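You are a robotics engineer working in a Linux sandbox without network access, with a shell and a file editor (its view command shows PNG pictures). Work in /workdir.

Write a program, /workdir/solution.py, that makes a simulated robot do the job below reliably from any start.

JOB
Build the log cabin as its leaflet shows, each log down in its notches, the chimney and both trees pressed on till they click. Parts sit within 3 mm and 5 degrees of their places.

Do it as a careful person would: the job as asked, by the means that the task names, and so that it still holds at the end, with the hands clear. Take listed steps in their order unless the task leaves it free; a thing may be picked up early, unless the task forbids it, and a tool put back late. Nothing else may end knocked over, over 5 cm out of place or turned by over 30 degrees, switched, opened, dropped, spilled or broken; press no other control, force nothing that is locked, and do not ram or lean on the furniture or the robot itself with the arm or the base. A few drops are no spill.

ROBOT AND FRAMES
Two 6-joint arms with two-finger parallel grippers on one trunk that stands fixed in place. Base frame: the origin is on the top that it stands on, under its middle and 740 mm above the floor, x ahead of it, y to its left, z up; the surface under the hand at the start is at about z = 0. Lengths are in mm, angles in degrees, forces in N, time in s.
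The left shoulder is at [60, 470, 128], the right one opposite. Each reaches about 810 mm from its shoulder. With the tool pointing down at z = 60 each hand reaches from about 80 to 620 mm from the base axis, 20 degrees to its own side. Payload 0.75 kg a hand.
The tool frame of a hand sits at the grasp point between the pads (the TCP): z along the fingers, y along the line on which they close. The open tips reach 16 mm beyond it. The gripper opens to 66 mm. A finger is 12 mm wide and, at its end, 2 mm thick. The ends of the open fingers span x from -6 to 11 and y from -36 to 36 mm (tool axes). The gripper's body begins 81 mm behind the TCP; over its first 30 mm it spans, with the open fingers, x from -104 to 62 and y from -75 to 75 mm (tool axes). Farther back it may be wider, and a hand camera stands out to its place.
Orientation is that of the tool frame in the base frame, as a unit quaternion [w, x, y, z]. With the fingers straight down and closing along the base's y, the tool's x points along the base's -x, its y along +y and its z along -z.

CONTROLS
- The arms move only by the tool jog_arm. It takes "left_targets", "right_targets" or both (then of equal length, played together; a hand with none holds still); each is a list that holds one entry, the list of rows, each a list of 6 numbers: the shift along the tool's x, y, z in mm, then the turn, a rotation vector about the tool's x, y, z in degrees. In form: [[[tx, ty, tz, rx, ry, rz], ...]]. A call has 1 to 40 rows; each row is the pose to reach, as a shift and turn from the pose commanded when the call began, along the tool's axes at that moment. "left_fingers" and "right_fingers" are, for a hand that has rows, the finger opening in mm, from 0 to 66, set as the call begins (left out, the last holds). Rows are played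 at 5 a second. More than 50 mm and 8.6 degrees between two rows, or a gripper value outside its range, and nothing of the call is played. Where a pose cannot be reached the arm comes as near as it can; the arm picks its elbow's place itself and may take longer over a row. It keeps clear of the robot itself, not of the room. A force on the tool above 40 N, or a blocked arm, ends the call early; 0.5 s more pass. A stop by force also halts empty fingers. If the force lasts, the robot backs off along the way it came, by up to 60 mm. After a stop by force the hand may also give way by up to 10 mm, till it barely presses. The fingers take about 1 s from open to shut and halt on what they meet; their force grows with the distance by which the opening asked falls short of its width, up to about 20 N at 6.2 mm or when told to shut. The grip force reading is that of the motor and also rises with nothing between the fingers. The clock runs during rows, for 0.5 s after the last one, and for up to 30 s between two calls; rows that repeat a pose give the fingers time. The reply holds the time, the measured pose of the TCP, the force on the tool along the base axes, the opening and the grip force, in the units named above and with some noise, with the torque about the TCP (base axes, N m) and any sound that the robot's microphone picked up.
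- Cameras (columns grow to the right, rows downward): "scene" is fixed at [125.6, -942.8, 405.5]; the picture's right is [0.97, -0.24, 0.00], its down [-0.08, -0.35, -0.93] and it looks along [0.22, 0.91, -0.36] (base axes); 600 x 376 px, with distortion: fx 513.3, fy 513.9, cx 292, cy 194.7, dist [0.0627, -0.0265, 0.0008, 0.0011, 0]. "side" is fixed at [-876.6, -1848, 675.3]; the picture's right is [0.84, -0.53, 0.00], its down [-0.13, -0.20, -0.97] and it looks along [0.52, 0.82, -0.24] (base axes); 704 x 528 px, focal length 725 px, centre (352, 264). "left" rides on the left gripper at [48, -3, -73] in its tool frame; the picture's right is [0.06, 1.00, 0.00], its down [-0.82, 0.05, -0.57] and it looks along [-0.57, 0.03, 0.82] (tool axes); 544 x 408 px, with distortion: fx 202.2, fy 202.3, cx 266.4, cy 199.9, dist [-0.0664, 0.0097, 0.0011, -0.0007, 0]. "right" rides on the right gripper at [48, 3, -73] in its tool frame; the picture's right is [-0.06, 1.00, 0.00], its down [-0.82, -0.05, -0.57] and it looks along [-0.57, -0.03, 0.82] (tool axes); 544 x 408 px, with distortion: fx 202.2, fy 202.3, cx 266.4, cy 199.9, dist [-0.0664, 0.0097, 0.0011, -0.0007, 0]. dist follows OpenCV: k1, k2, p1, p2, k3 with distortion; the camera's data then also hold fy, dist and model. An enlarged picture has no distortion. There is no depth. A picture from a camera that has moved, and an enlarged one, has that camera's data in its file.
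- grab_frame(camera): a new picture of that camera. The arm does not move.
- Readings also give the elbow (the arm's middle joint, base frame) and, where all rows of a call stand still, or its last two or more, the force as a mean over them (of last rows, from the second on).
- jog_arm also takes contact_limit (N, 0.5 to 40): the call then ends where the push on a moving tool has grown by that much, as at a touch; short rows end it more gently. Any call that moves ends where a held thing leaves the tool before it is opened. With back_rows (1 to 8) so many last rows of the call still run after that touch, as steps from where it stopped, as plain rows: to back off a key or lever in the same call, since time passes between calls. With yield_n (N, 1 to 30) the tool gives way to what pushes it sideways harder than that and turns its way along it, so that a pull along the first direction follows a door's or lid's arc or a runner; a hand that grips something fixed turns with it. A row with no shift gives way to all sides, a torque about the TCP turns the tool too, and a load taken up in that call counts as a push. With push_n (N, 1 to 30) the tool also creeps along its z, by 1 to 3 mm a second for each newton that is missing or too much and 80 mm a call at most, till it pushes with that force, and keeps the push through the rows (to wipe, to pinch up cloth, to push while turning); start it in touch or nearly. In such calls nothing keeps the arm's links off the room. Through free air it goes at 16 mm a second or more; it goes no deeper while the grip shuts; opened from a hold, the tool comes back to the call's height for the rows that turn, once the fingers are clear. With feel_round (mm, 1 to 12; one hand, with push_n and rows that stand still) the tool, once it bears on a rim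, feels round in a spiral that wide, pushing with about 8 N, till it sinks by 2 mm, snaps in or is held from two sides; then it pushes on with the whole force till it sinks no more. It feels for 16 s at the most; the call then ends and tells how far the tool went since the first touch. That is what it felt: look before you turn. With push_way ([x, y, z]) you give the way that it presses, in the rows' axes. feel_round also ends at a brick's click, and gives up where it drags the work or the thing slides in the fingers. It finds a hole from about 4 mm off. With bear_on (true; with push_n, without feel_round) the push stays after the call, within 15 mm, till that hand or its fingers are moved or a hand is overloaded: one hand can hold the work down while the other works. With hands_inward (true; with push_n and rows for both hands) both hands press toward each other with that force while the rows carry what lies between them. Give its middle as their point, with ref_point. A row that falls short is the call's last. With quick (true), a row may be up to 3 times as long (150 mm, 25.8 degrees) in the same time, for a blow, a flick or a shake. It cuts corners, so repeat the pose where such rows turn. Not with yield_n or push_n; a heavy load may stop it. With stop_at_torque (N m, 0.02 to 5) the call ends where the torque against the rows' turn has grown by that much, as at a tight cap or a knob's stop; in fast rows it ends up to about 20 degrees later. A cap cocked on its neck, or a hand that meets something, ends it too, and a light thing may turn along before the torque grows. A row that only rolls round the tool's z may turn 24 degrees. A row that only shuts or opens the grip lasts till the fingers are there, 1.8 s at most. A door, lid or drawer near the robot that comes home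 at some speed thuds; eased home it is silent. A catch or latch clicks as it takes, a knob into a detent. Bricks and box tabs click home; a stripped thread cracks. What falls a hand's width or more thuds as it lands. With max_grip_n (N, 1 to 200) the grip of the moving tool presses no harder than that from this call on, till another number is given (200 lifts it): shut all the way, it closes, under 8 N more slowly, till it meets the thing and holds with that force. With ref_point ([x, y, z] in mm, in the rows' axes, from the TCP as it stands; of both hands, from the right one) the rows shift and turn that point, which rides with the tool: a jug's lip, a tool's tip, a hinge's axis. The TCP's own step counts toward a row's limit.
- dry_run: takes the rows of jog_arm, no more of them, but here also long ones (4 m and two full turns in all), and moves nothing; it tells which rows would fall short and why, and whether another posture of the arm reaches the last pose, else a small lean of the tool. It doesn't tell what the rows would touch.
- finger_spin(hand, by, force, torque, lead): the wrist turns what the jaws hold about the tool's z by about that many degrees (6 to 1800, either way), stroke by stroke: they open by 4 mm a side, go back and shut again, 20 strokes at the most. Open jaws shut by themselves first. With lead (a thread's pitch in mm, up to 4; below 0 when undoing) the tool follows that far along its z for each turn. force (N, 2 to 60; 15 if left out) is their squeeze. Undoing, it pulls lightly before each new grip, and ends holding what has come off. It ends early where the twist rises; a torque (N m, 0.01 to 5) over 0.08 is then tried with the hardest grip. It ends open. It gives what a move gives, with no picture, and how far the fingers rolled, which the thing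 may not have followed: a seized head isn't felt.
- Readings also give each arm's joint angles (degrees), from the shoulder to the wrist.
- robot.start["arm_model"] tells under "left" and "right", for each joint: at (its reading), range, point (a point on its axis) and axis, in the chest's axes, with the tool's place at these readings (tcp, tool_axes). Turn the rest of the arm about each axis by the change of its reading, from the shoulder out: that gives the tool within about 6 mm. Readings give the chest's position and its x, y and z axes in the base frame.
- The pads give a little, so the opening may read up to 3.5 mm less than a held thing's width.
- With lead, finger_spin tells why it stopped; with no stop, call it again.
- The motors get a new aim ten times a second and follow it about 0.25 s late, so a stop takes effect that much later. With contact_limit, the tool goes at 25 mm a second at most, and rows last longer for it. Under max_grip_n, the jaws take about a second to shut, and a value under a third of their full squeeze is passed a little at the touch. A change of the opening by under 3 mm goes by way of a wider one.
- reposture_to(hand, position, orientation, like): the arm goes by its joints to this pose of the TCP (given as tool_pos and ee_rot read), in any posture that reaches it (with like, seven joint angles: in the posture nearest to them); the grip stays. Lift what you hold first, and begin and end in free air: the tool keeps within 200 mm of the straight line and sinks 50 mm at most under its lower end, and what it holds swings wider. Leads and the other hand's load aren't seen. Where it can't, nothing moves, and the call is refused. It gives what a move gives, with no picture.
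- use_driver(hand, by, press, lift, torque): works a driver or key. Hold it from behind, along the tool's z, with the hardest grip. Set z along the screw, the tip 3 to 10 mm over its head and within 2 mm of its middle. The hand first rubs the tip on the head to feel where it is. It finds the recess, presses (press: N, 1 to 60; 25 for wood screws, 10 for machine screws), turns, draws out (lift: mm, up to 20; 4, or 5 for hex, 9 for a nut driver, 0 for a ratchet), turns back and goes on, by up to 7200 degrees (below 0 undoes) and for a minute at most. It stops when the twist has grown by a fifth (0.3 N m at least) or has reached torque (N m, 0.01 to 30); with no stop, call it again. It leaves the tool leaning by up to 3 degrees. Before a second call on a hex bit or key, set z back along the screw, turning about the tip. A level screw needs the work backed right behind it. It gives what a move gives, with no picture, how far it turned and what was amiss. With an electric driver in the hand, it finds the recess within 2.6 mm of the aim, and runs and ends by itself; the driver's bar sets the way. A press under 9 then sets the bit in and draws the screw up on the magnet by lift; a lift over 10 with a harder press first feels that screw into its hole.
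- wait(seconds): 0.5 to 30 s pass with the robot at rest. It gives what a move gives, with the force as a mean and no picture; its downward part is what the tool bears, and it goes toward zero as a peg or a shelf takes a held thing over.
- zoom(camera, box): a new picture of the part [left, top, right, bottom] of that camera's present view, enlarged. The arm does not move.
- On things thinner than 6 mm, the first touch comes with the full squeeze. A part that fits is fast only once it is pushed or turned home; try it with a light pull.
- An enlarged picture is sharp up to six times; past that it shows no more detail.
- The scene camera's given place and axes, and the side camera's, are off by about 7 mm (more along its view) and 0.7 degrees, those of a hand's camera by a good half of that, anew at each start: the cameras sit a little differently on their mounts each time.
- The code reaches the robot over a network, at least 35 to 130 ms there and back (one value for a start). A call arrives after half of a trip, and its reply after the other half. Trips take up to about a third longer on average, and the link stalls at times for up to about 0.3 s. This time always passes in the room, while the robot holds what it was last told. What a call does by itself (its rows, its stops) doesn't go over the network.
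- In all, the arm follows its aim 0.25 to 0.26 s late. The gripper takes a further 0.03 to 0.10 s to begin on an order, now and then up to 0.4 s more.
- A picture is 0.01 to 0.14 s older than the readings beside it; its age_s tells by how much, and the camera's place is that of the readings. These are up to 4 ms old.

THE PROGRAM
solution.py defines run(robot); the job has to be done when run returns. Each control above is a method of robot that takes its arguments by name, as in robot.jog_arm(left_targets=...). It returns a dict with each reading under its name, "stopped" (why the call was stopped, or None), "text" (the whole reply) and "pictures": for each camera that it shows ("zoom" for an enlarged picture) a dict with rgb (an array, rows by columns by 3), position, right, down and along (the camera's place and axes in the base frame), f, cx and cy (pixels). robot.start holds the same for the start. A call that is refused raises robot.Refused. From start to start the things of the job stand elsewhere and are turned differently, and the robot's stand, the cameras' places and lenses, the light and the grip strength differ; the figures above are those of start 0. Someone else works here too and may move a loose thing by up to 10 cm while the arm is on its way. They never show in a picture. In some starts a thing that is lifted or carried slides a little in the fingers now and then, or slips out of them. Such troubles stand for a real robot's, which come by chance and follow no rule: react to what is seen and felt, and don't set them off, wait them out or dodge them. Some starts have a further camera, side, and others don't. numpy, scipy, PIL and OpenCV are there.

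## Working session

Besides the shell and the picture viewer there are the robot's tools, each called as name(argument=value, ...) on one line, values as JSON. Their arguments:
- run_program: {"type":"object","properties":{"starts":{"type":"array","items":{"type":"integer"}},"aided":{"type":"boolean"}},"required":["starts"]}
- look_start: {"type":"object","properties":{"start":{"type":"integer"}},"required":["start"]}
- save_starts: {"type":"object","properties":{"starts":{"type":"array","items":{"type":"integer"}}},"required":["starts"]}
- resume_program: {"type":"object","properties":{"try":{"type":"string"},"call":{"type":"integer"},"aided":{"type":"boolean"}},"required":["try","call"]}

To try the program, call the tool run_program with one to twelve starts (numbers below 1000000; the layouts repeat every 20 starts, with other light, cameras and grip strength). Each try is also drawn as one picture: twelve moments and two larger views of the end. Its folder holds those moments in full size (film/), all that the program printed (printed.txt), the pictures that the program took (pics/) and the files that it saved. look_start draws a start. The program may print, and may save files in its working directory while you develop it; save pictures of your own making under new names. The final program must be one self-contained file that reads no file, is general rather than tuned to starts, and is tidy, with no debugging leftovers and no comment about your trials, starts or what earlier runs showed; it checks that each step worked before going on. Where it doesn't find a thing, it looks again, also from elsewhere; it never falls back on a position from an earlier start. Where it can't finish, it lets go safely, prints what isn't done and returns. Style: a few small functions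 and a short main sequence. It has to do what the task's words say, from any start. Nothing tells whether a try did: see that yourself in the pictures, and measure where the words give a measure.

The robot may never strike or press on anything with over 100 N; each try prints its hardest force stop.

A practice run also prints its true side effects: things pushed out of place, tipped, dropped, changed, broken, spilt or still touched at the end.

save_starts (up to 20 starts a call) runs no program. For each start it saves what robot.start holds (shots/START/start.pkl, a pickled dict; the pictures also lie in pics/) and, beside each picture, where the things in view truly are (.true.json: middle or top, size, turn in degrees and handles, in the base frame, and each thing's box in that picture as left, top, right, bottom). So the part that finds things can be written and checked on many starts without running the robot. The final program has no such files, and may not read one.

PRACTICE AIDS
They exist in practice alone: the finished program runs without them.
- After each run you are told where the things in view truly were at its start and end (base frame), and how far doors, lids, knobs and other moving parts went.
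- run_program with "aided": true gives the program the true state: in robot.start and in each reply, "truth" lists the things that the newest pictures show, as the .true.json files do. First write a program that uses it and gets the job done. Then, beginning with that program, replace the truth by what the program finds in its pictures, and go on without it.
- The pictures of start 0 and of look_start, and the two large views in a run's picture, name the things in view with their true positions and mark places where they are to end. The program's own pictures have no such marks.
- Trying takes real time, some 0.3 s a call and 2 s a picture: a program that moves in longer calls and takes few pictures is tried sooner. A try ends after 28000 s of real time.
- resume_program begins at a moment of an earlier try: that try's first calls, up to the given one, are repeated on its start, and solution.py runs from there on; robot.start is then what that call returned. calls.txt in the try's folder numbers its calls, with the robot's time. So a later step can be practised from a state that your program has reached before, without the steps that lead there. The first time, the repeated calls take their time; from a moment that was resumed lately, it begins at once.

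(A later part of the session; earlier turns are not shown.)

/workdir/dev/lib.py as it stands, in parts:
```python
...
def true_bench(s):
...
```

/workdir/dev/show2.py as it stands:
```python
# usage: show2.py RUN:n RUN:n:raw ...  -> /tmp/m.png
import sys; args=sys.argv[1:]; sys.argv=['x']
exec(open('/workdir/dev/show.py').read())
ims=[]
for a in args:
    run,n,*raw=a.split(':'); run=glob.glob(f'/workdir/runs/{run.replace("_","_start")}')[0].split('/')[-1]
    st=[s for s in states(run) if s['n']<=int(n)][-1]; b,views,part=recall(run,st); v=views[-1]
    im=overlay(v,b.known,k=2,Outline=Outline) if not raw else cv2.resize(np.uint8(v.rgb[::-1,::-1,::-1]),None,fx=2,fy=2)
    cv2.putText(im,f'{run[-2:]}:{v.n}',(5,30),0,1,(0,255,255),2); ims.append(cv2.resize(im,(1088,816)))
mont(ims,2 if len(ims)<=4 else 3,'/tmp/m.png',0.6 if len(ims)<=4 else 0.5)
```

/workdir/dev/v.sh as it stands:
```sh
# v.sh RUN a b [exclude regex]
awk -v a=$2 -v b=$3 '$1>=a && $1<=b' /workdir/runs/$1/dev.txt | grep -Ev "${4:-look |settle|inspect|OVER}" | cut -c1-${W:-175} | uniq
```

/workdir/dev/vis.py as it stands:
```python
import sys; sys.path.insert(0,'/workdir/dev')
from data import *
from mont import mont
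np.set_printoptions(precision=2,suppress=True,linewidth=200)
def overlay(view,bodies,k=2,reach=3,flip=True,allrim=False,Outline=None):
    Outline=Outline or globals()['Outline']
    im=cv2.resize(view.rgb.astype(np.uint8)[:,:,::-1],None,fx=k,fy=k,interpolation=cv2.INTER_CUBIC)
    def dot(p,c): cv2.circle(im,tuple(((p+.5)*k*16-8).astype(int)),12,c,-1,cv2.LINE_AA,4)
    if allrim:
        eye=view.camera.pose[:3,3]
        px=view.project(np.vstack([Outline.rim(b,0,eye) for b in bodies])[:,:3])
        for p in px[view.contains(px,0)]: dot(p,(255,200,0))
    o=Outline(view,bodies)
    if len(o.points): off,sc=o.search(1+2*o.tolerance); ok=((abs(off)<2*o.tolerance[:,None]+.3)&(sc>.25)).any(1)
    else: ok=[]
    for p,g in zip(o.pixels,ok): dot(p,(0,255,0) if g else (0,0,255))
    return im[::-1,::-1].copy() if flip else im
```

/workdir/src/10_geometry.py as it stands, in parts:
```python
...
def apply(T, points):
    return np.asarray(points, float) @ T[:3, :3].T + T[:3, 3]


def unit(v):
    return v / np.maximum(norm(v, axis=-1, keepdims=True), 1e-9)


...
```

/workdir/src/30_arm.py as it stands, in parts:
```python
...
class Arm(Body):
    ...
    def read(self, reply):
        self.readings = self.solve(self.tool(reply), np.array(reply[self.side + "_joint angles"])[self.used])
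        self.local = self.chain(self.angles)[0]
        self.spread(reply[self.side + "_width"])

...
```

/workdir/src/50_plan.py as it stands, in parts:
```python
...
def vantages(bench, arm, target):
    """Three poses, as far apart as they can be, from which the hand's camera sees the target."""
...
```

```bash
cd /workdir && export OMP_NUM_THREADS=1; X='look |settle|inspect|OVER|pale|BIAS|rough'; n=$(grep "FORCED DROP ridge" runs/031_start68/dev.txt | tail -1 | awk '{print $1}'); W=130 bash dev/v.sh 031_start68 $n $((n+80)) "$X" | cut -c1-110 | head -60; grep -B1 "EXAMINE 3 155.18" runs/031_start63/dev.txt | cut -c1-40;  grep " look " runs/031_start63/dev.txt | awk '$1>345 && $1<354{print $1}'
```

```text
 666 1130 INTERRUPTED FORCED DROP ridge pole at [ 494. -277.  125.] width 0.0
 666 1130 travel right [488 -280 280] height 125.23
 668 1135 EXAMINE 4 593.80 -255.73 16.00
 668 1135 travel right [280 -340 290] height 280.59
 669 1139 travel left [270 165 270] height 270.00
 671 1141 travel left [305 400 300] height 268.02
 673 1145 travel left [410 375 270] height 270.00
 675 1147 travel right [270 -95 270] height 270.00
 677 1150 EXAMINE 4 590.19 -250.47 16.00
 677 1150 travel right [305 -330 300] height 272.61
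 679 1154 travel right [410 -305 270] height 270.00
 681 1156 travel right [380 -117 270] height 270.00
 683 1160 travel right [323 -155 218] height 218.13
 685 1165 travel right [270 -360 218] height 217.69
 687 1171 travel right [405 -316 243] height 214.25
 689 1176 EXAMINE 4 355.98 -272.42 16.00
 689 1176 travel right [220 -195 270] height 244.42
 691 1183 EXAMINE 4 586.94 -252.73 16.00
 691 1183 travel right [294 -169 218] height 218.20
 693 1188 travel right [286 -381 218] height 216.91
 696 1196 travel right [409 -385 218] height 216.48
 698 1200 EXAMINE 4 351.32 -276.84 16.00
 698 1200 travel right [340 -425 300] height 219.45
 700 1206 travel left [400 165 270] height 266.92
 702 1209 travel left [220 265 270] height 269.10
 704 1212 travel left [340 495 300] height 269.09
 706 1216 travel right [488 -280 280] height 280.00
 708 1219 EXAMINE 4 594.13 -256.69 16.00
 708 1219 travel left [270 165 270] height 270.00
 710 1223 travel left [305 400 300] height 268.61
 712 1226 travel left [410 375 270] height 270.00
 714 1229 travel right [270 -95 270] height 270.00
 716 1232 EXAMINE 4 587.54 -247.36 16.00
 716 1232 travel right [389 -215 243] height 243.03
 718 1239 travel right [235 -271 218] height 218.26
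 720 1245 travel right [417 -381 218] height 216.74
 723 1252 EXAMINE 4 357.65 -273.48 16.00
 723 1252 travel right [305 -330 300] height 219.25
 726 1261 travel right [410 -305 270] height 270.00
 728 1264 EXAMINE 4 592.54 -257.61 16.00
 728 1264 travel right [380 -117 270] height 269.34
 730 1266 travel right [284 -170 218] height 218.33
 732 1272 travel right [282 -382 218] height 215.88
 735 1280 travel right [405 -383 218] height 217.94
 737 1284 EXAMINE 4 344.33 -276.55 16.00
 737 1284 EXAMINE 4 612.53 -284.52 16.00
 737 1284 travel right [220 -195 270] height 219.47
 739 1290 EXAMINE 4 584.46 -250.70 16.00
 739 1290 travel right [285 -177 218] height 218.36
 741 1295 travel right [306 -389 218] height 218.36
 744 1303 travel right [428 -376 218] height 217.17
 746 1307 EXAMINE 4 356.62 -276.91 16.00
 746 1307 travel right [340 -425 300] height 219.00
 353  615 look left [.36 -.17 .03 -.03 .
 353  615 EXAMINE 3 155.18 550.02 21.00
347
349
351
353
```

```bash
cd /workdir && export OMP_NUM_THREADS=1; cat > dev/tvan.py <<'E'
exec(open('/workdir/dev/lib.py').read())
b=true_bench(0); t=time.time()
for y in range(600,-1,-75):
    row=[]
    for x in range(100,651,50):
        T=np.array([x,y,20.]); P=vantages(b,b.arms[0],T)
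        if not P: row.append('  -'); continue
        d=[unit(apply(p,b.arms[0].camera.local[:3,3])-T) for p in P]
        row.append(f'{np.degrees(np.arccos(min(a@c for a,c in combinations(d,2)))):3.0f}')
    print(f'{y:4d}',*row)
print((time.time()-t)/108)
E
python3 dev/tvan.py; python3 dev/show2.py 031_63:349 031_63:351 031_63:353 031_68:668
```

```text
 600   -   -   -   -   -   -   -   -   -   -   -   -
 525   -   -   -   -  34  37  37  37   -   -   -   -
 450   -   -   -  46  63  48  54  46  37   -   -   -
 375   -   -  80  63  77  68  68  63  37   -   -   -
 300  56  34  77  77  80  68  80  56  37   -   -   -
 225  63  80  80  80  80  80  65  56  37   -   -   -
 150  56  68  65  80  77  65  63  56  37   -   -   -
  75  63  65  63  77  63  77  56  46   -   -   -   -
   0  50  54  56  56  56  56  37  37   -   -   -   -
0.05913544142687762
```

View /tmp/m.png

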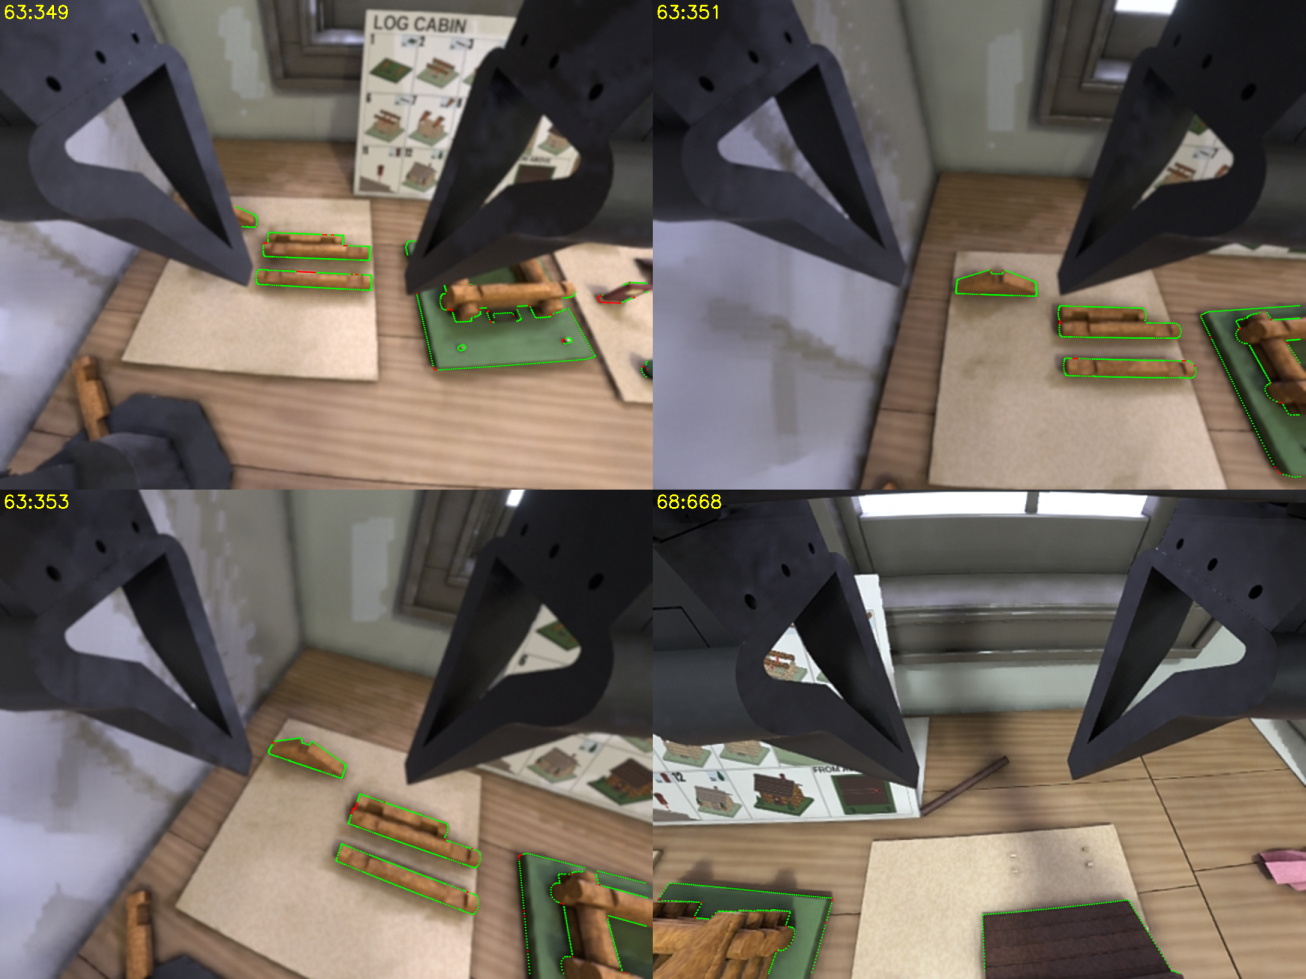

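```bash
cd /workdir; ls; ls src dev; wc -l src/*; cat src/50_plan.py
```

```text
dev
pics
runs
shots
solution.py
src
start0
dev:
acc.py
ba.py
build.py
calib.py
calls.py
data.py
drag.py
ease.py
ed.py
exam.py
final_029.py
geo.py
hist.py
kin.py
lib.py
lint.py
mont.py
moves.py
par.json
pics.py
pole.py
pred.py
pshapes.py
rec.py
show.py
show2.py
src_028
sum.py
tconf.py
tfall.py
tplan.py
tr.py
tvan.py
v.sh
vis.py
x0.py
x1.py
x2.py
x3.py
x4.py
x5.py

src:
10_geometry.py
15_parts.py
20_vision.py
25_search.py
30_arm.py
40_bench.py
50_plan.py
60_task.py
  124 src/10_geometry.py
  132 src/15_parts.py
  325 src/20_vision.py
   89 src/25_search.py
  260 src/30_arm.py
  235 src/40_bench.py
  220 src/50_plan.py
  346 src/60_task.py
 1731 total


# ---------------------------------------------------------------- planning moves

FAR = 20  # gaps beyond this many mm don't matter
HAND_ROOM = 440, 490  # a hand that only looks keeps within this x and y, clear of the leaflet and the wall
SKIM = 4  # a part that is to be set down is planned for this far above the ground
HOVER = 75  # from this far above its hold the hand takes a first close look at a part
MARGINS = (14, 0), (8, 4)  # by how much the fingers open wider than a part, and what that costs

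Plan = namedtuple("Plan", "arm way hold opening")  # way: the part's pose, of those alike, that the hold refers to


def gap(a, b):
    """About how far apart two bodies are."""
    A, B = a.pose, b.pose
    p, q = apply(A, a.shape.corners), apply(B, b.shape.corners)
    if max((p.min(0) - q.max(0)).max(), (q.min(0) - p.max(0)).max()) > FAR:
        return FAR
    T = inv(A) @ B
    distances = a.shape.distance(apply(T, b.shape.cloud)), b.shape.distance(apply(inv(T), a.shape.cloud))
    return min(FAR, *map(np.min, distances))


def ghost(arm, pose, width=None, loaded=False):
    """The bodies of the gripper as they would stand at this pose and opening."""
    hand, present = Body(None, pose), arm.width
    arm.spread(width or present)
    bodies = [Body(body.shape, body.local, hand) for body in arm.gripper if loaded or body is not arm.load]
    arm.spread(present)
    return bodies


def room(arm, pose, obstacles, width=None, loaded=True):
    """The least gap between the obstacles and the gripper at this pose."""
    bodies = ghost(arm, pose, width, loaded)
    palm_height = arm.palm.shape.heights(pose).min() - 2 * FLOOR
    return min(palm_height, *(gap(body, obstacle) for body in bodies for obstacle in obstacles))


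def travel(bench, arm, pose, fingers=None, first_right=True):
    """Go to the pose, passing over what is in the way. With first right, the other hand makes room."""
    start, end = arm.pose, arm.posture(pose)
    if end is None:
        raise Interrupted("a pose is out of reach")
    if first_right and not arm.other.load and any(map(arm.crowds, np.linspace(arm.angles, end, 6)[2:])):
        park(bench, arm.other)
    obstacles, width = bench.standing + arm.other.gripper, max(arm.width, fingers or 0)
    wanted = min(FAR, room(arm, start, obstacles, width), room(arm, pose, obstacles, width)) - 1.5
    for height in np.arange(min(start[2, 3], pose[2, 3]), 400, 20):
        first, last = arm.line(arm.angles, arm.raised(start, height)), arm.line(end, arm.raised(pose, height))[::-1]
        way = arm.paced([first[-1], last[0]], 20)
        if all(room(arm, arm.chain(angles)[0], obstacles, width) > min(FAR - 1, wanted + 5 * min(i, len(way) - 1 - i))
               for i, angles in enumerate(way)):
            dev('travel', arm.side, pose[:3, 3], 'height', height)  #DEV
            return arm.follow(arm.paced(first + last, 30 if arm.load else 40), fingers, trust=1)
    raise Interrupted("there is no free way")


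def lookout(arm, x, y, z, yaw=0):
    return arm.raised(shift(x, y, z) @ turn(z=yaw) @ DOWN, z)


def park(bench, arm):
    """Take the hand out of the other's way."""
    if arm.pose[1, 3] * arm.sign < 280 or arm.pose[2, 3] < 200:
        travel(bench, arm, lookout(arm, 280, 340 * arm.sign, 290), first_right=False)


def aimed(arm, target, azimuth, elevation, distance, pitch):
    """The pose of the hand whose camera looks down at the target from that side, and past the fingers."""
    sight = turn(z=azimuth) @ turn(y=elevation)
    pose = sight @ turn(y=-pitch) @ DOWN
    pose[:3, 3] = target - distance * sight[:3, 0] - pose[:3, :3] @ arm.camera.local[:3, 3]
    return pose


def vantages(bench, arm, target):
    """Three poses, as far apart as they can be, from which the hand's camera sees the target."""
    azimuths = np.arange(-135, 120, 30) + 30 * random.random()
    poses = [aimed(arm, target, *way, 320, 80) for way in product(azimuths, (50, 65, 80))]
    poses = [pose for pose in poses if (abs(pose[:2, 3]) < HAND_ROOM).all() and not arm.cramped(pose)
             and arm.posture(pose) is not None and room(arm, pose, bench.standing, 66) > 15]
    return max(combinations(poses, 3), key=lambda three: norm(np.cross(*np.diff(three, axis=0)[:, :3, 3])), default=())


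def watch(bench, arm, seat):
    """Put the free hand where its camera sees the seat past the other hand, which hovers over that."""
    part = Body(seat.shape, shift(z=seat.kind.depth) @ seat.pose)
    bodies, options = [part, *bench.standing, *ghost(arm.other, shift(z=-25) @ arm.other.pose)], []
    for azimuth, distance, pitch in product((40, 30, 20, 10, 55, 70, 85), (350, 300, 410), (73, 60)):
        pose = aimed(arm, apply(bench.base.pose, (0, 10, 70)), -azimuth * arm.sign, 27, distance, pitch)
        angles, eye = arm.posture(pose), apply(pose, arm.camera.local[:3, 3])
        if angles is not None and not arm.crowds(angles) and not arm.cramped(shift(*eye)):
            hidden = np.mean(cast(eye, unit(apply(part.pose, part.shape.core) - eye), bodies)[1] != 0)
            options.append((4 * hidden + abs(azimuth - 40) / 15 + abs(distance - 350) / 50 + (73 - pitch) / 10, pose))
    if not options:
        raise Interrupted("there is no place to watch from")
    pose = min(options, key=itemgetter(0))[1]
    if norm(arm.pose[:3, 3] - pose[:3, 3]) > 30:
        travel(bench, arm, pose, 66, first_right=False)


def holds(kind):
    """Poses of the hand on a part of this kind, in the part's axes, each with a cost."""
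    tip = FINGER_TIP[FINGER_TIP[:, 2] > 0]
    for grip, lean, flip in product(kind.grips, range(-50, 51, 10), (0, 180)):
        hand = turn(y=lean) @ DOWN @ turn(z=flip)
        pad, end = apply(hand, (tip[:, 0].mean(), 0, PAD)), apply(hand, tip)
        cost = (lean / 20) ** 2 + abs(grip[0, 3]) / 10 + 30 * min(5 * (1 - grip[2, 2]), 1)
        yield grip @ shift(-pad[0], 0, -end[:, 2].min()) @ hand, cost


def effort(arm, pose, obstacles, width, floor=0):
    """How awkward it is for the arm to work at this pose; infinite if it can't."""
    angles, above = arm.posture(pose), shift(z=30) @ pose
    if angles is None or arm.stretch(above) > REACH - 2 or arm.posture(arm.backed_off(pose, HOVER)) is None:
        return np.inf
    tips = arm.tips[0].shape.heights(pose).min() - abs(pose[2, 1]) * width / 2
    free = min(tips - floor + 4, *(room(arm, at, obstacles, width) for at in (pose, arm.backed_off(pose, 30))))
    strain = overreach(arm, above) + (angles[5] / 120) ** 4 + (angles[3] / 60) ** 2
    failures = sum(abs(angles - mishap).max() < 12 for mishap in arm.mishaps)
    return np.inf if free < 0.5 else strain + 3 * failures + 60 / free ** 2 + max(FLOOR - tips, 0)


def overreach(arm, pose):
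    return (max(arm.stretch(pose) - 545, 0) / 20) ** 2


def plan(bench, part, goals):
    """The plan that best serves to bring the part to one of the goals in one go; None if there is none."""
    giver = [body for arm in bench.arms if arm.load for body in ghost(arm, arm.pose)]
    kind, others = part.kind, [body for body in bench.standing if body is not part]
    ways, floor = [part.pose @ variant for variant in kind.alike], part.shape.heights(part.pose).min()
    reaching_across = {arm: 6 * (part.pose[1, 3] * arm.sign < -80) for arm in bench.arms}
    options = [(cost + overreach(arm, shift(z=30) @ goal @ hold), cost + reaching_across[arm], arm, hold, goal)
               for (hold, cost), arm, goal in product(holds(kind), bench.arms, goals) if not arm.load]
    best, lowest = None, np.inf
    for least, cost, arm, hold, goal in sorted(options, key=itemgetter(0)):
        if least >= lowest:
            break
        picks = [way for way in ways if (way @ hold)[2, 2] < -0.4 and arm.stretch(way @ hold) < REACH]
        width = kind.width(hold) if picks else 0
        cost += effort(arm, goal @ hold, others, width + 8) if width else np.inf
        for way, (margin, risk) in product(picks[::1 + len(picks) // 9], MARGINS[arm.cramped(part.pose):]):
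            opening, total = min(width + margin, 66), cost + risk
            total += effort(arm, way @ hold, others + giver, opening, floor) if total < lowest else 0
            if total < lowest and arm.reaches(way @ hold, opening):
                best, lowest = Plan(arm, way, hold, opening), total
                chosen = goal  #DEV
    if best: dev('PLAN', kind.name, lowest, best.arm.side, 'hold', best.hold[:3, 3], best.opening, 'z', (best.way @ best.hold)[:3, 2], (chosen @ best.hold)[:3, 2], best.arm.posture(best.way @ best.hold).round(), best.arm.posture(chosen @ best.hold).round())  #DEV
    return best


def stopovers(bench, kind):
    """Poses just above the lawn, or else the table, in front of the cabin, where both hands can take a part anew."""
    turns = (0, 180, 90, -90) if kind is PANEL else () if kind is ROOF else (0,)
    y, z = (TREE_Y, PLATE_TOP) if kind.shape.radius < TREE_X - 8 else (-135, 0)
    return [bench.base.pose @ shift(0, y, z + SKIM) @ turn(z=yaw) @ kind.rests[0] for yaw in turns]


def meetings(kind):
    """Poses in the air, half way between lying and standing, at which a part that is held on its side changes hands."""
    return [shift(230, 0, 200) @ turn(z=yaw) @ turn(x=45) for yaw in (0, 180) if kind in (GABLE, PANEL, CHIMNEY, TREE)]


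def clearings(bench, part):
    """Poses just above free ground in front of the base or at the part's home: upright ones, and fallen ones."""
    spots = [spot @ shift(z=SKIM) for spot in (bench.base.pose @ shift(0, -145), part.home)
             if spot is not None and norm((spot - part.pose)[:2, 3]) > 30]
    others = [body for body in bench.standing if body is not part]
    return [[spot @ rest for spot, rest in product(spots, rests)
             if all(gap(Body(part.shape, spot @ rest), body) > 3 for body in others)]
            for rests in (part.kind.rests[:1], part.kind.rests[1:3])]


def route(bench, seat, part):
    """The plan to take the part straight to the seat if that can be, else a step nearer; else None."""
    stages = [seat.pose], stopovers(bench, part.kind), meetings(part.kind), *clearings(bench, part)
    return next(filter(None, (plan(bench, part, goals) for goals in stages[:2 if part.parent else None])), None)


def candidates(bench, seat):
    """The loose parts that fit the seat. Those that are in the way or on its side come first."""
    def remoteness(part):
        beside = 3 * seat.pose[:2, 3] - 2 * bench.base.pose[:2, 3]
        return norm(part.pose[:2, 3] - beside) + 30 * min(gap(part, body) for body in [bench.base, *bench.seats])

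    return sorted((part for part in bench.loose if part.kind is seat.kind and bench.base.found), key=remoteness)


def strokes(bench, part):
    """The cost, arm, start and end of each stroke by which shut fingers could push the part toward the base's front."""
    others, middle = [body for body in bench.standing if body is not part], apply(part.pose, part.shape.middle)
    height = min(max(middle[2], FLOOR + 3), part.shape.heights(part.pose).max() - 4)
    axis = np.linalg.svd(apply(part.pose, part.shape.core)[:, :2] - middle[:2])[2][0]
    for angle in range(0, 360, 45):
        way = turn(z=np.degrees(np.arctan2(axis[1], axis[0])) + angle)
        steps = {length: shift(*length * way[:3, 0]) for length in range(-100, 61, 4)}
        pushed = {s: Body(part.shape, steps[s] @ part.pose) for s in (12, 36, 60)}
        if any(gap(pushed[s], body) <= -2 - s / 10 for s, body in product(pushed, others)):
            continue
        x, y, _ = apply(inv(bench.base.pose) @ steps[60], middle)
        cost = np.hypot(x, y) + 150 * abs(np.arctan2(x, -y)) + angle % 90
        for arm, roll, lean in product(bench.arms, range(0, 360, 90), (0, 25, -25)):
            hand = shift(*middle[:2], height) @ way @ turn(z=roll) @ turn(y=lean) @ DOWN @ TIP_FIRST
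            behind = (steps[s] @ hand for s in range(-8, -101, -4))
            start = next((pose for pose in behind if room(arm, pose, [part], 4) > 3), hand)
            strain = sum(effort(arm, steps[s] @ start, others, 4) for s in (0, 32, 60))
            yield cost + strain, arm, start, steps[60] @ start


def stances(bench, seat, side):
    """The cost, arm and pose of each way to hold shut fingers on this side of a seated part, to open against it."""
    corners, others = apply(seat.local, seat.shape.corners) * [1, side, 1], set(bench.standing) - {seat.part}
    _, y, z = corners[corners[:, 1] > corners[:, 1].max() - 1].max(0)
    spot = bench.base.pose @ shift(seat.local[0, 3], side * (y + 15), z - 7)
    for arm, lean, flip in product(bench.arms, range(-40, 41, 10), (0, 180)):
        pose = spot @ turn(y=lean) @ DOWN @ turn(z=flip) @ TIP_FIRST
        yield (lean / 20) ** 2 + effort(arm, pose, others, 26), arm, pose
```

```bash
cd /workdir; cat src/60_task.py
```

```text
# ---------------------------------------------------------------- the steps

GRIPPED = np.array([1.5, 0.5, 1.5, 3, 1.5, 0.7])  # how far a part may shift and turn as the fingers shut
SLID = np.array([4, 0.2, 3, 0.5, 4, 0.3])  # and how far on its way
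LET_GO = np.array([0.7, 0.7, 1.3, 1.3, 1.3, 0.7])  # and as they open
NUDGED = np.array([5, 5, 4, 4, 4, 4])
LOOKOUTS = [(270, 130, 270), (305, 365, 300), (410, 340, 270), (400, 130, 270), (220, 230, 270), (340, 460, 300)]
TOLERANCE = 2.6, 3, 4.5  # mm beside and above the seat, and degrees
ON_PEG = 8.3  # a part less high than this above its seat has the peg in its hole
ATTEMPTS = 14


def calibrate(bench, arm):
    """Learn the errors of the arm's joints from views of the base that differ more and more."""
    bench.base.found = False
    for x, y, z, yaw in [(290, 70, 270, 0), (290, 130, 270, 0), (300, 170, 230, -50)]:
        with suppress(Interrupted):
            park(bench, arm.other)
            travel(bench, arm, lookout(arm, x, 35 + y * arm.sign, z, yaw * arm.sign), 66)
            view = bench.look(arm).view
            if not bench.base.found:
                bench.find_base(view)
    dev('BIAS', arm.bias.sum(0))  #DEV


def examine(bench, arm, guess):
    """Look at a fallen part from three sides, to tell which it is and how it has come to lie."""
    middle, views = apply(guess.pose, guess.shape.middle), []
    for pose in vantages(bench, arm, middle):
        travel(bench, arm, pose, 66)
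        views.append(bench.look(arm, guess, 100).view.frozen())
    dev('EXAMINE', guess.shape.colour, *middle)  #DEV
    if not bench.make_out(views, guess):
        bench.untangle(views, guess)


def identify(bench, arm, patch, thorough):
    """Find out whether the patch is a missing part. One that has been seen before may have fallen over since."""
    strayed = thorough or any(part.quality for part in bench.missing_of(patch.colour))
    guesses = bench.guesses([patch], strayed) if thorough or patch.whole else []
    if guesses and strayed:
        examine(bench, arm, guesses[0])
    elif guesses and any(not part.quality for part in bench.parts):
        bench.recognise(guesses, [arm.picture(guesses[0])], patch)


def search(bench):
    """Look from one place after another, first where they last were, till the base and all parts are found."""
    places = [(bench.arms[int(y < 0)], x, y, 280) for x, y in (part.pose[:2, 3] for part in bench.missing) if x]
    places += [(arm, x, 35 + y * arm.sign, z)
               for arm, (x, y, z) in [*product(bench.arms, LOOKOUTS[:3]), *product(bench.arms[::-1], LOOKOUTS[3:])]]
    for thorough, (arm, *place) in product((False, True), places):
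        if bench.missing and not arm.load:
            with suppress(Interrupted):
                park(bench, arm.other)
                travel(bench, arm, lookout(arm, *place, thorough * random.uniform(-30, 30)), 66)
                for patch in bench.survey(arm):
                    identify(bench, arm, patch, thorough)


def lose(part):
    part.doubt()
    raise Interrupted(f"the {part.kind.name} is not where it was")


def approach(bench, arm, part, hold, opening):
    """Bring the open fingers round the part, looking at it on the way."""
    planned = part.pose
    above = part.shape.heights(planned).max() - (planned @ hold)[2, 3] + 24
    travel(bench, arm, arm.backed_off(planned @ hold, HOVER), opening)
    bench.belief.loosen(part, SLID if part.parent else NUDGED * LEVEL / 3)
    if not bench.confirm(bench.look(arm), part, NUDGED * LEVEL, 0.85):
        lose(part)
    if misfit(part, planned)[0] > 12:
        raise Interrupted(f"the {part.kind.name} has moved")
    for height, trust in (above, 1), (2, 0):
        arm.move(arm.backed_off(part.pose @ hold, height), step=12, trust=trust)
        if bench.look(arm).doubts(part, 0.5):
            lose(part)
    arm.settle(part.pose @ hold, 1.3)


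def take(bench, part, arm, way, hold, opening):
    """Pick the part up, or take it from the other hand."""
    giver, width = part.parent, part.kind.width(hold)
    part.put(way, giver)
    approach(bench, arm, part, hold, opening)
    arm.grip(0)
    dev('GRIPPED', arm.width, width, between(part.pose @ hold, arm.pose))  #DEV
    if not width - 7 < arm.width < width + 2.1:
        arm.grip(opening)
        lose(part)
    x, _, z, _, pitch, _ = motion_of(inv(arm.pose) @ part.pose @ hold)
    arm.origin, arm.failures = stopovers(bench, part.kind)[0] if giver else shift(z=SKIM) @ part.pose, 0
    arm.load, part.parent, part.local = part, arm, motion([x, 0, z, 0, pitch, 0]) @ inv(hold)
    bench.belief.loosen(part, GRIPPED, 0)
    if giver:
        giver.load = None
        giver.grip(66)
    (giver or arm).rise(HOVER if giver else 25)
    return arm


def shove(bench, part):
    """Push a part that no hand can take a little way toward the open."""
    options = [stroke for stroke in strokes(bench, part) if stroke[0] < np.inf]
    if options:
        _, arm, start, end = min(options, key=itemgetter(0))
        dev('SHOVE', part.kind.name, arm.side, start[:3, 3], end[:3, 3], start[:3, 2])  #DEV
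        travel(bench, arm, arm.backed_off(start, HOVER), 4)
        bench.look(arm)
        part.doubt()
        for pose in start, end, arm.backed_off(end, HOVER):
            arm.move(pose, step=8)


def fetch(bench, seat, parts):
    """Get one of the parts into a hand for the seat, and tell which hand that is."""
    for part in parts:
        best = route(bench, seat, part)
        if best:
            return take(bench, part, *best)
    if not parts:
        raise Interrupted(f"no {seat.kind.name} is to be seen")
    if not parts[0].parent:
        shove(bench, parts[0])
    parts[0].doubt()
    raise Interrupted(f"no hand could take the {seat.kind.name} as it lay")


def inspect(bench, arm, part, slack):
    """Measure the part and the cabin with both hands' cameras, and tell whether the watching one bears the part out."""
    bench.belief.loosen(part, slack)
    before = part.local  #DEV
    fit = bench.look(arm.other, part)
    if not bench.confirm(fit, bench.base, NUDGED * LEVEL):
        lose(bench.base)
    borne_out = bench.confirm(fit, part, 2 * SLID if arm.load else NUDGED)
    bench.look(arm)
    dev('inspect', between(before, part.local), borne_out)  #DEV
    return borne_out


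def over(arm, seat, height):
    """The pose of the hand at which its part is this far above the seat."""
    return shift(z=height) @ seat.pose @ inv(arm.load.local)


def align(bench, arm, seat, lead):
    """Bring the held part to just above where it would meet its seat, measuring and correcting in turn."""
    height = seat.kind.depth + 3
    arm.move(lead @ over(arm, seat, height + 4), trust=1)
    for within in np.linspace(0.8, 1.4, 5):
        if not inspect(bench, arm, arm.load, SLID / 4):
            lose(arm.load)
        dev('OVER', between(over(arm, seat, height) @ arm.load.local, arm.load.pose))  #DEV
        pose = lead @ over(arm, seat, height)
        if arm.is_at(pose, within):
            return
        arm.settle(pose, within - 0.1)


def lower(bench, arm, seat):
    """Bring the held part straight down till it all but rests in its seat. If it strays, begin anew and aim off."""
    part, lead = arm.load, np.eye(4)
    for within in 1.4, 1.7, 2.2, 3.5:
        align(bench, arm, seat, lead)
        arm.move(shift(z=(4 if part.kind.clicks else 0.5) - seat.error(part)[1]) @ arm.pose, step=5)
        inspect(bench, arm, part, SLID / 2)
        dev('DOWN', between(seat.pose, part.pose), arm.clicked)  #DEV
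        aside, above, _ = seat.error(part)
        if (aside < within or above < ON_PEG) if part.kind.clicks else (aside < within and above < 3.5):
            return
        lead = shift(*0.5 * unit((seat.pose - part.pose)[:2, 3]))
        arm.rise(part.kind.depth + 10)
    raise Interrupted(f"the {part.kind.name} did not go down")


def press(arm, seat):
    """Push the held part down till it clicks, feeling round for its peg if it has missed that."""
    for force, spiral in (8, 1 if seat.error(arm.load)[1] < ON_PEG else 4), (13, 1):
        if not arm.clicked:
            pose = arm.pose  #DEV
            arm.jog(np.zeros((8, 6)), push_way=(-arm.pose[2, :3]).tolist(), push_n=force, feel_round=spiral)
            dev('PUSH', force, spiral, arm.pose[:3, 3] - pose[:3, 3], between(pose, arm.pose)[3:])  #DEV
    if not arm.clicked:
        raise Interrupted(f"the {seat.kind.name} did not click")


def release(bench, arm):
    """Open the fingers and take them up clear of the part."""
    part, pose = arm.load, arm.load.pose
    arm.grip(arm.width + 10)
    part.put(pose)
    arm.load = None
    bench.belief.loosen(part, LET_GO, 0)
    arm.rise(part.shape.heights(pose).max() - arm.pose[2, 3] + 40)


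def place(bench, arm, seat):
    """Set the held part into its seat, let go and see that it sits there."""
    part, arm.clicked = arm.load, False
    travel(bench, arm, arm.raised(over(arm, seat, part.kind.depth + 25), 0))
    watch(bench, arm.other, seat)
    if not inspect(bench, arm, part, SLID):
        lose(part)
    lower(bench, arm, seat)
    if part.kind.clicks:
        press(arm, seat)
    release(bench, arm)
    seat.take(part)
    if seat.parent is not bench.base:
        bench.belief.loosen(seat.parent, NUDGED * LEVEL / 3)
    inspect(bench, arm, part, np.zeros(6))
    dev('PLACED', part.kind.name, between(seat.pose, part.pose))  #DEV
    if not part.kind.clicks and (seat.error(part) > TOLERANCE).any():
        seat.vacate()
        raise Interrupted(f"the {part.kind.name} does not sit right")


def set_down(bench, arm, goal):
    """Put the held part down just below the goal."""
    park(bench, arm.other)
    travel(bench, arm, arm.raised(shift(z=20) @ goal @ inv(arm.load.local), 0))
    bench.look(arm)
    heights = arm.load.shape.heights
    arm.move(shift(z=heights(goal).min() - heights(arm.load.pose).min() - SKIM - 1) @ arm.pose, step=5)
    release(bench, arm)


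def can_bring(bench, arm, goal):
    """Whether the hand can bring its part to the goal as it holds it."""
    pose = goal @ inv(arm.load.local)
    return arm.posture(pose) is not None and room(arm, pose, bench.standing, loaded=False) > -1


def put_aside(bench, arm):
    """Put the held part down in front of the cabin, or else where it came from, to be looked at anew."""
    part = arm.load
    goals = sum(clearings(bench, part), stopovers(bench, part.kind))
    set_down(bench, arm, next((goal for goal in goals if can_bring(bench, arm, goal)), arm.origin))
    part.doubt()


def advance(bench, seat):
    """Bring a part into the seat, or else to a place from which it can be taken better."""
    arm = next((arm for arm in bench.arms if arm.load), None) or fetch(bench, seat, candidates(bench, seat))
    if can_bring(bench, arm, seat.pose):
        return place(bench, arm, seat)
    for goal in stopovers(bench, seat.kind):
        if can_bring(bench, arm, goal):
            return set_down(bench, arm, goal)
    for goal in meetings(seat.kind):
        if can_bring(bench, arm, goal):
            park(bench, arm.other)
            travel(bench, arm, goal @ inv(arm.load.local))
            bench.belief.loosen(arm.load, SLID)
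            bench.look(arm)
            return fetch(bench, seat, [arm.load])
    put_aside(bench, arm)
    search(bench)


def recover(bench):
    """Lift the hands off the work and note what has left the fingers. Give up a hold that has failed three times."""
    for arm in sorted(bench.arms, key=lambda arm: bool(arm.load)):
        part, arm.failures = arm.load, arm.failures + 1
        arm.mishaps.append(arm.angles)
        with suppress(Interrupted):
            if arm.pose[2, 3] < 100 or room(arm, arm.pose, bench.standing + arm.other.gripper) < FAR:
                arm.rise(40 if part else HOVER)
        if part and arm.width < 7:
            part.put(part.pose)
            part.found, arm.load = False, None
        elif part and arm.failures >= 3 and bench.base.found:
            with suppress(Interrupted):
                put_aside(bench, arm)


def fill(bench, seat):
    """Try till a part sits in the seat, and tell whether one does."""
    while not seat.part and seat.attempts < ATTEMPTS:
        seat.attempts += 1
        try:
            advance(bench, seat)
        except Interrupted as reason:
            dev('INTERRUPTED', reason)  #DEV
            print(f"The step with a {seat.kind.name} is taken up again: {reason}")
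            recover(bench)
            search(bench)
    return bool(seat.part)


def true_up(bench, seat, side):
    """Ease a seated part that sticks out on this side back into line, with the back of a finger as the hand opens."""
    cost, arm, pose = min(stances(bench, seat, side), key=itemgetter(0))
    dev('TRUE', seat.kind.name, seat.overhang(side), cost, arm.side)  #DEV
    if cost == np.inf:
        return
    travel(bench, arm, arm.backed_off(pose, 30), 4)
    watch(bench, arm.other, seat)
    inspect(bench, arm, seat.part, DRIFT)
    arm.move(pose, step=8)
    width = 0
    for _ in range(4):
        inspect(bench, arm, seat.part, NUDGED * LEVEL / 4)
        dev('  EASE', width, room(arm, arm.pose, [seat.part]), between(seat.pose, seat.part.pose))  #DEV
        if not 0.6 < seat.overhang(side) < 6 or width > 27:
            break
        width = (width or arm.width + 2 * room(arm, arm.pose, [seat.part])) + 2 * seat.overhang(side)
        arm.grip(min(width, 30))
        arm.grip(4)
    arm.rise(HOVER)


def review(bench):
    """True up the walls where they lean to the front or back. A part on top that is out of place is set anew."""
    for seat, side in product([seat for seat in bench.seats if seat.part][-4:], (1, -1)):
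        if seat.kind in (SHORT_LOG, GABLE, ROOF) and seat.overhang(side) > 1.3:
            with suppress(Interrupted):
                true_up(bench, seat, side)
    for seat in bench.uppermost:
        if (seat.error(seat.part) > TOLERANCE).any():
            dev('REOPENED', seat.kind.name, seat.error(seat.part))  #DEV
            seat.vacate()


def withdraw(bench):
    for arm in bench.arms:
        with suppress(Interrupted):
            if arm.load:
                put_aside(bench, arm)
            park(bench, arm)


def run(robot):
    bench = Bench(robot)
    for arm in bench.arms[::-1]:
        calibrate(bench, arm)
    search(bench)
    while bench.empty and fill(bench, bench.empty[0]):
        review(bench)
    withdraw(bench)
    print("Not done: " + ", ".join(seat.kind.name for seat in bench.empty) if bench.empty else "The cabin is built.")
```

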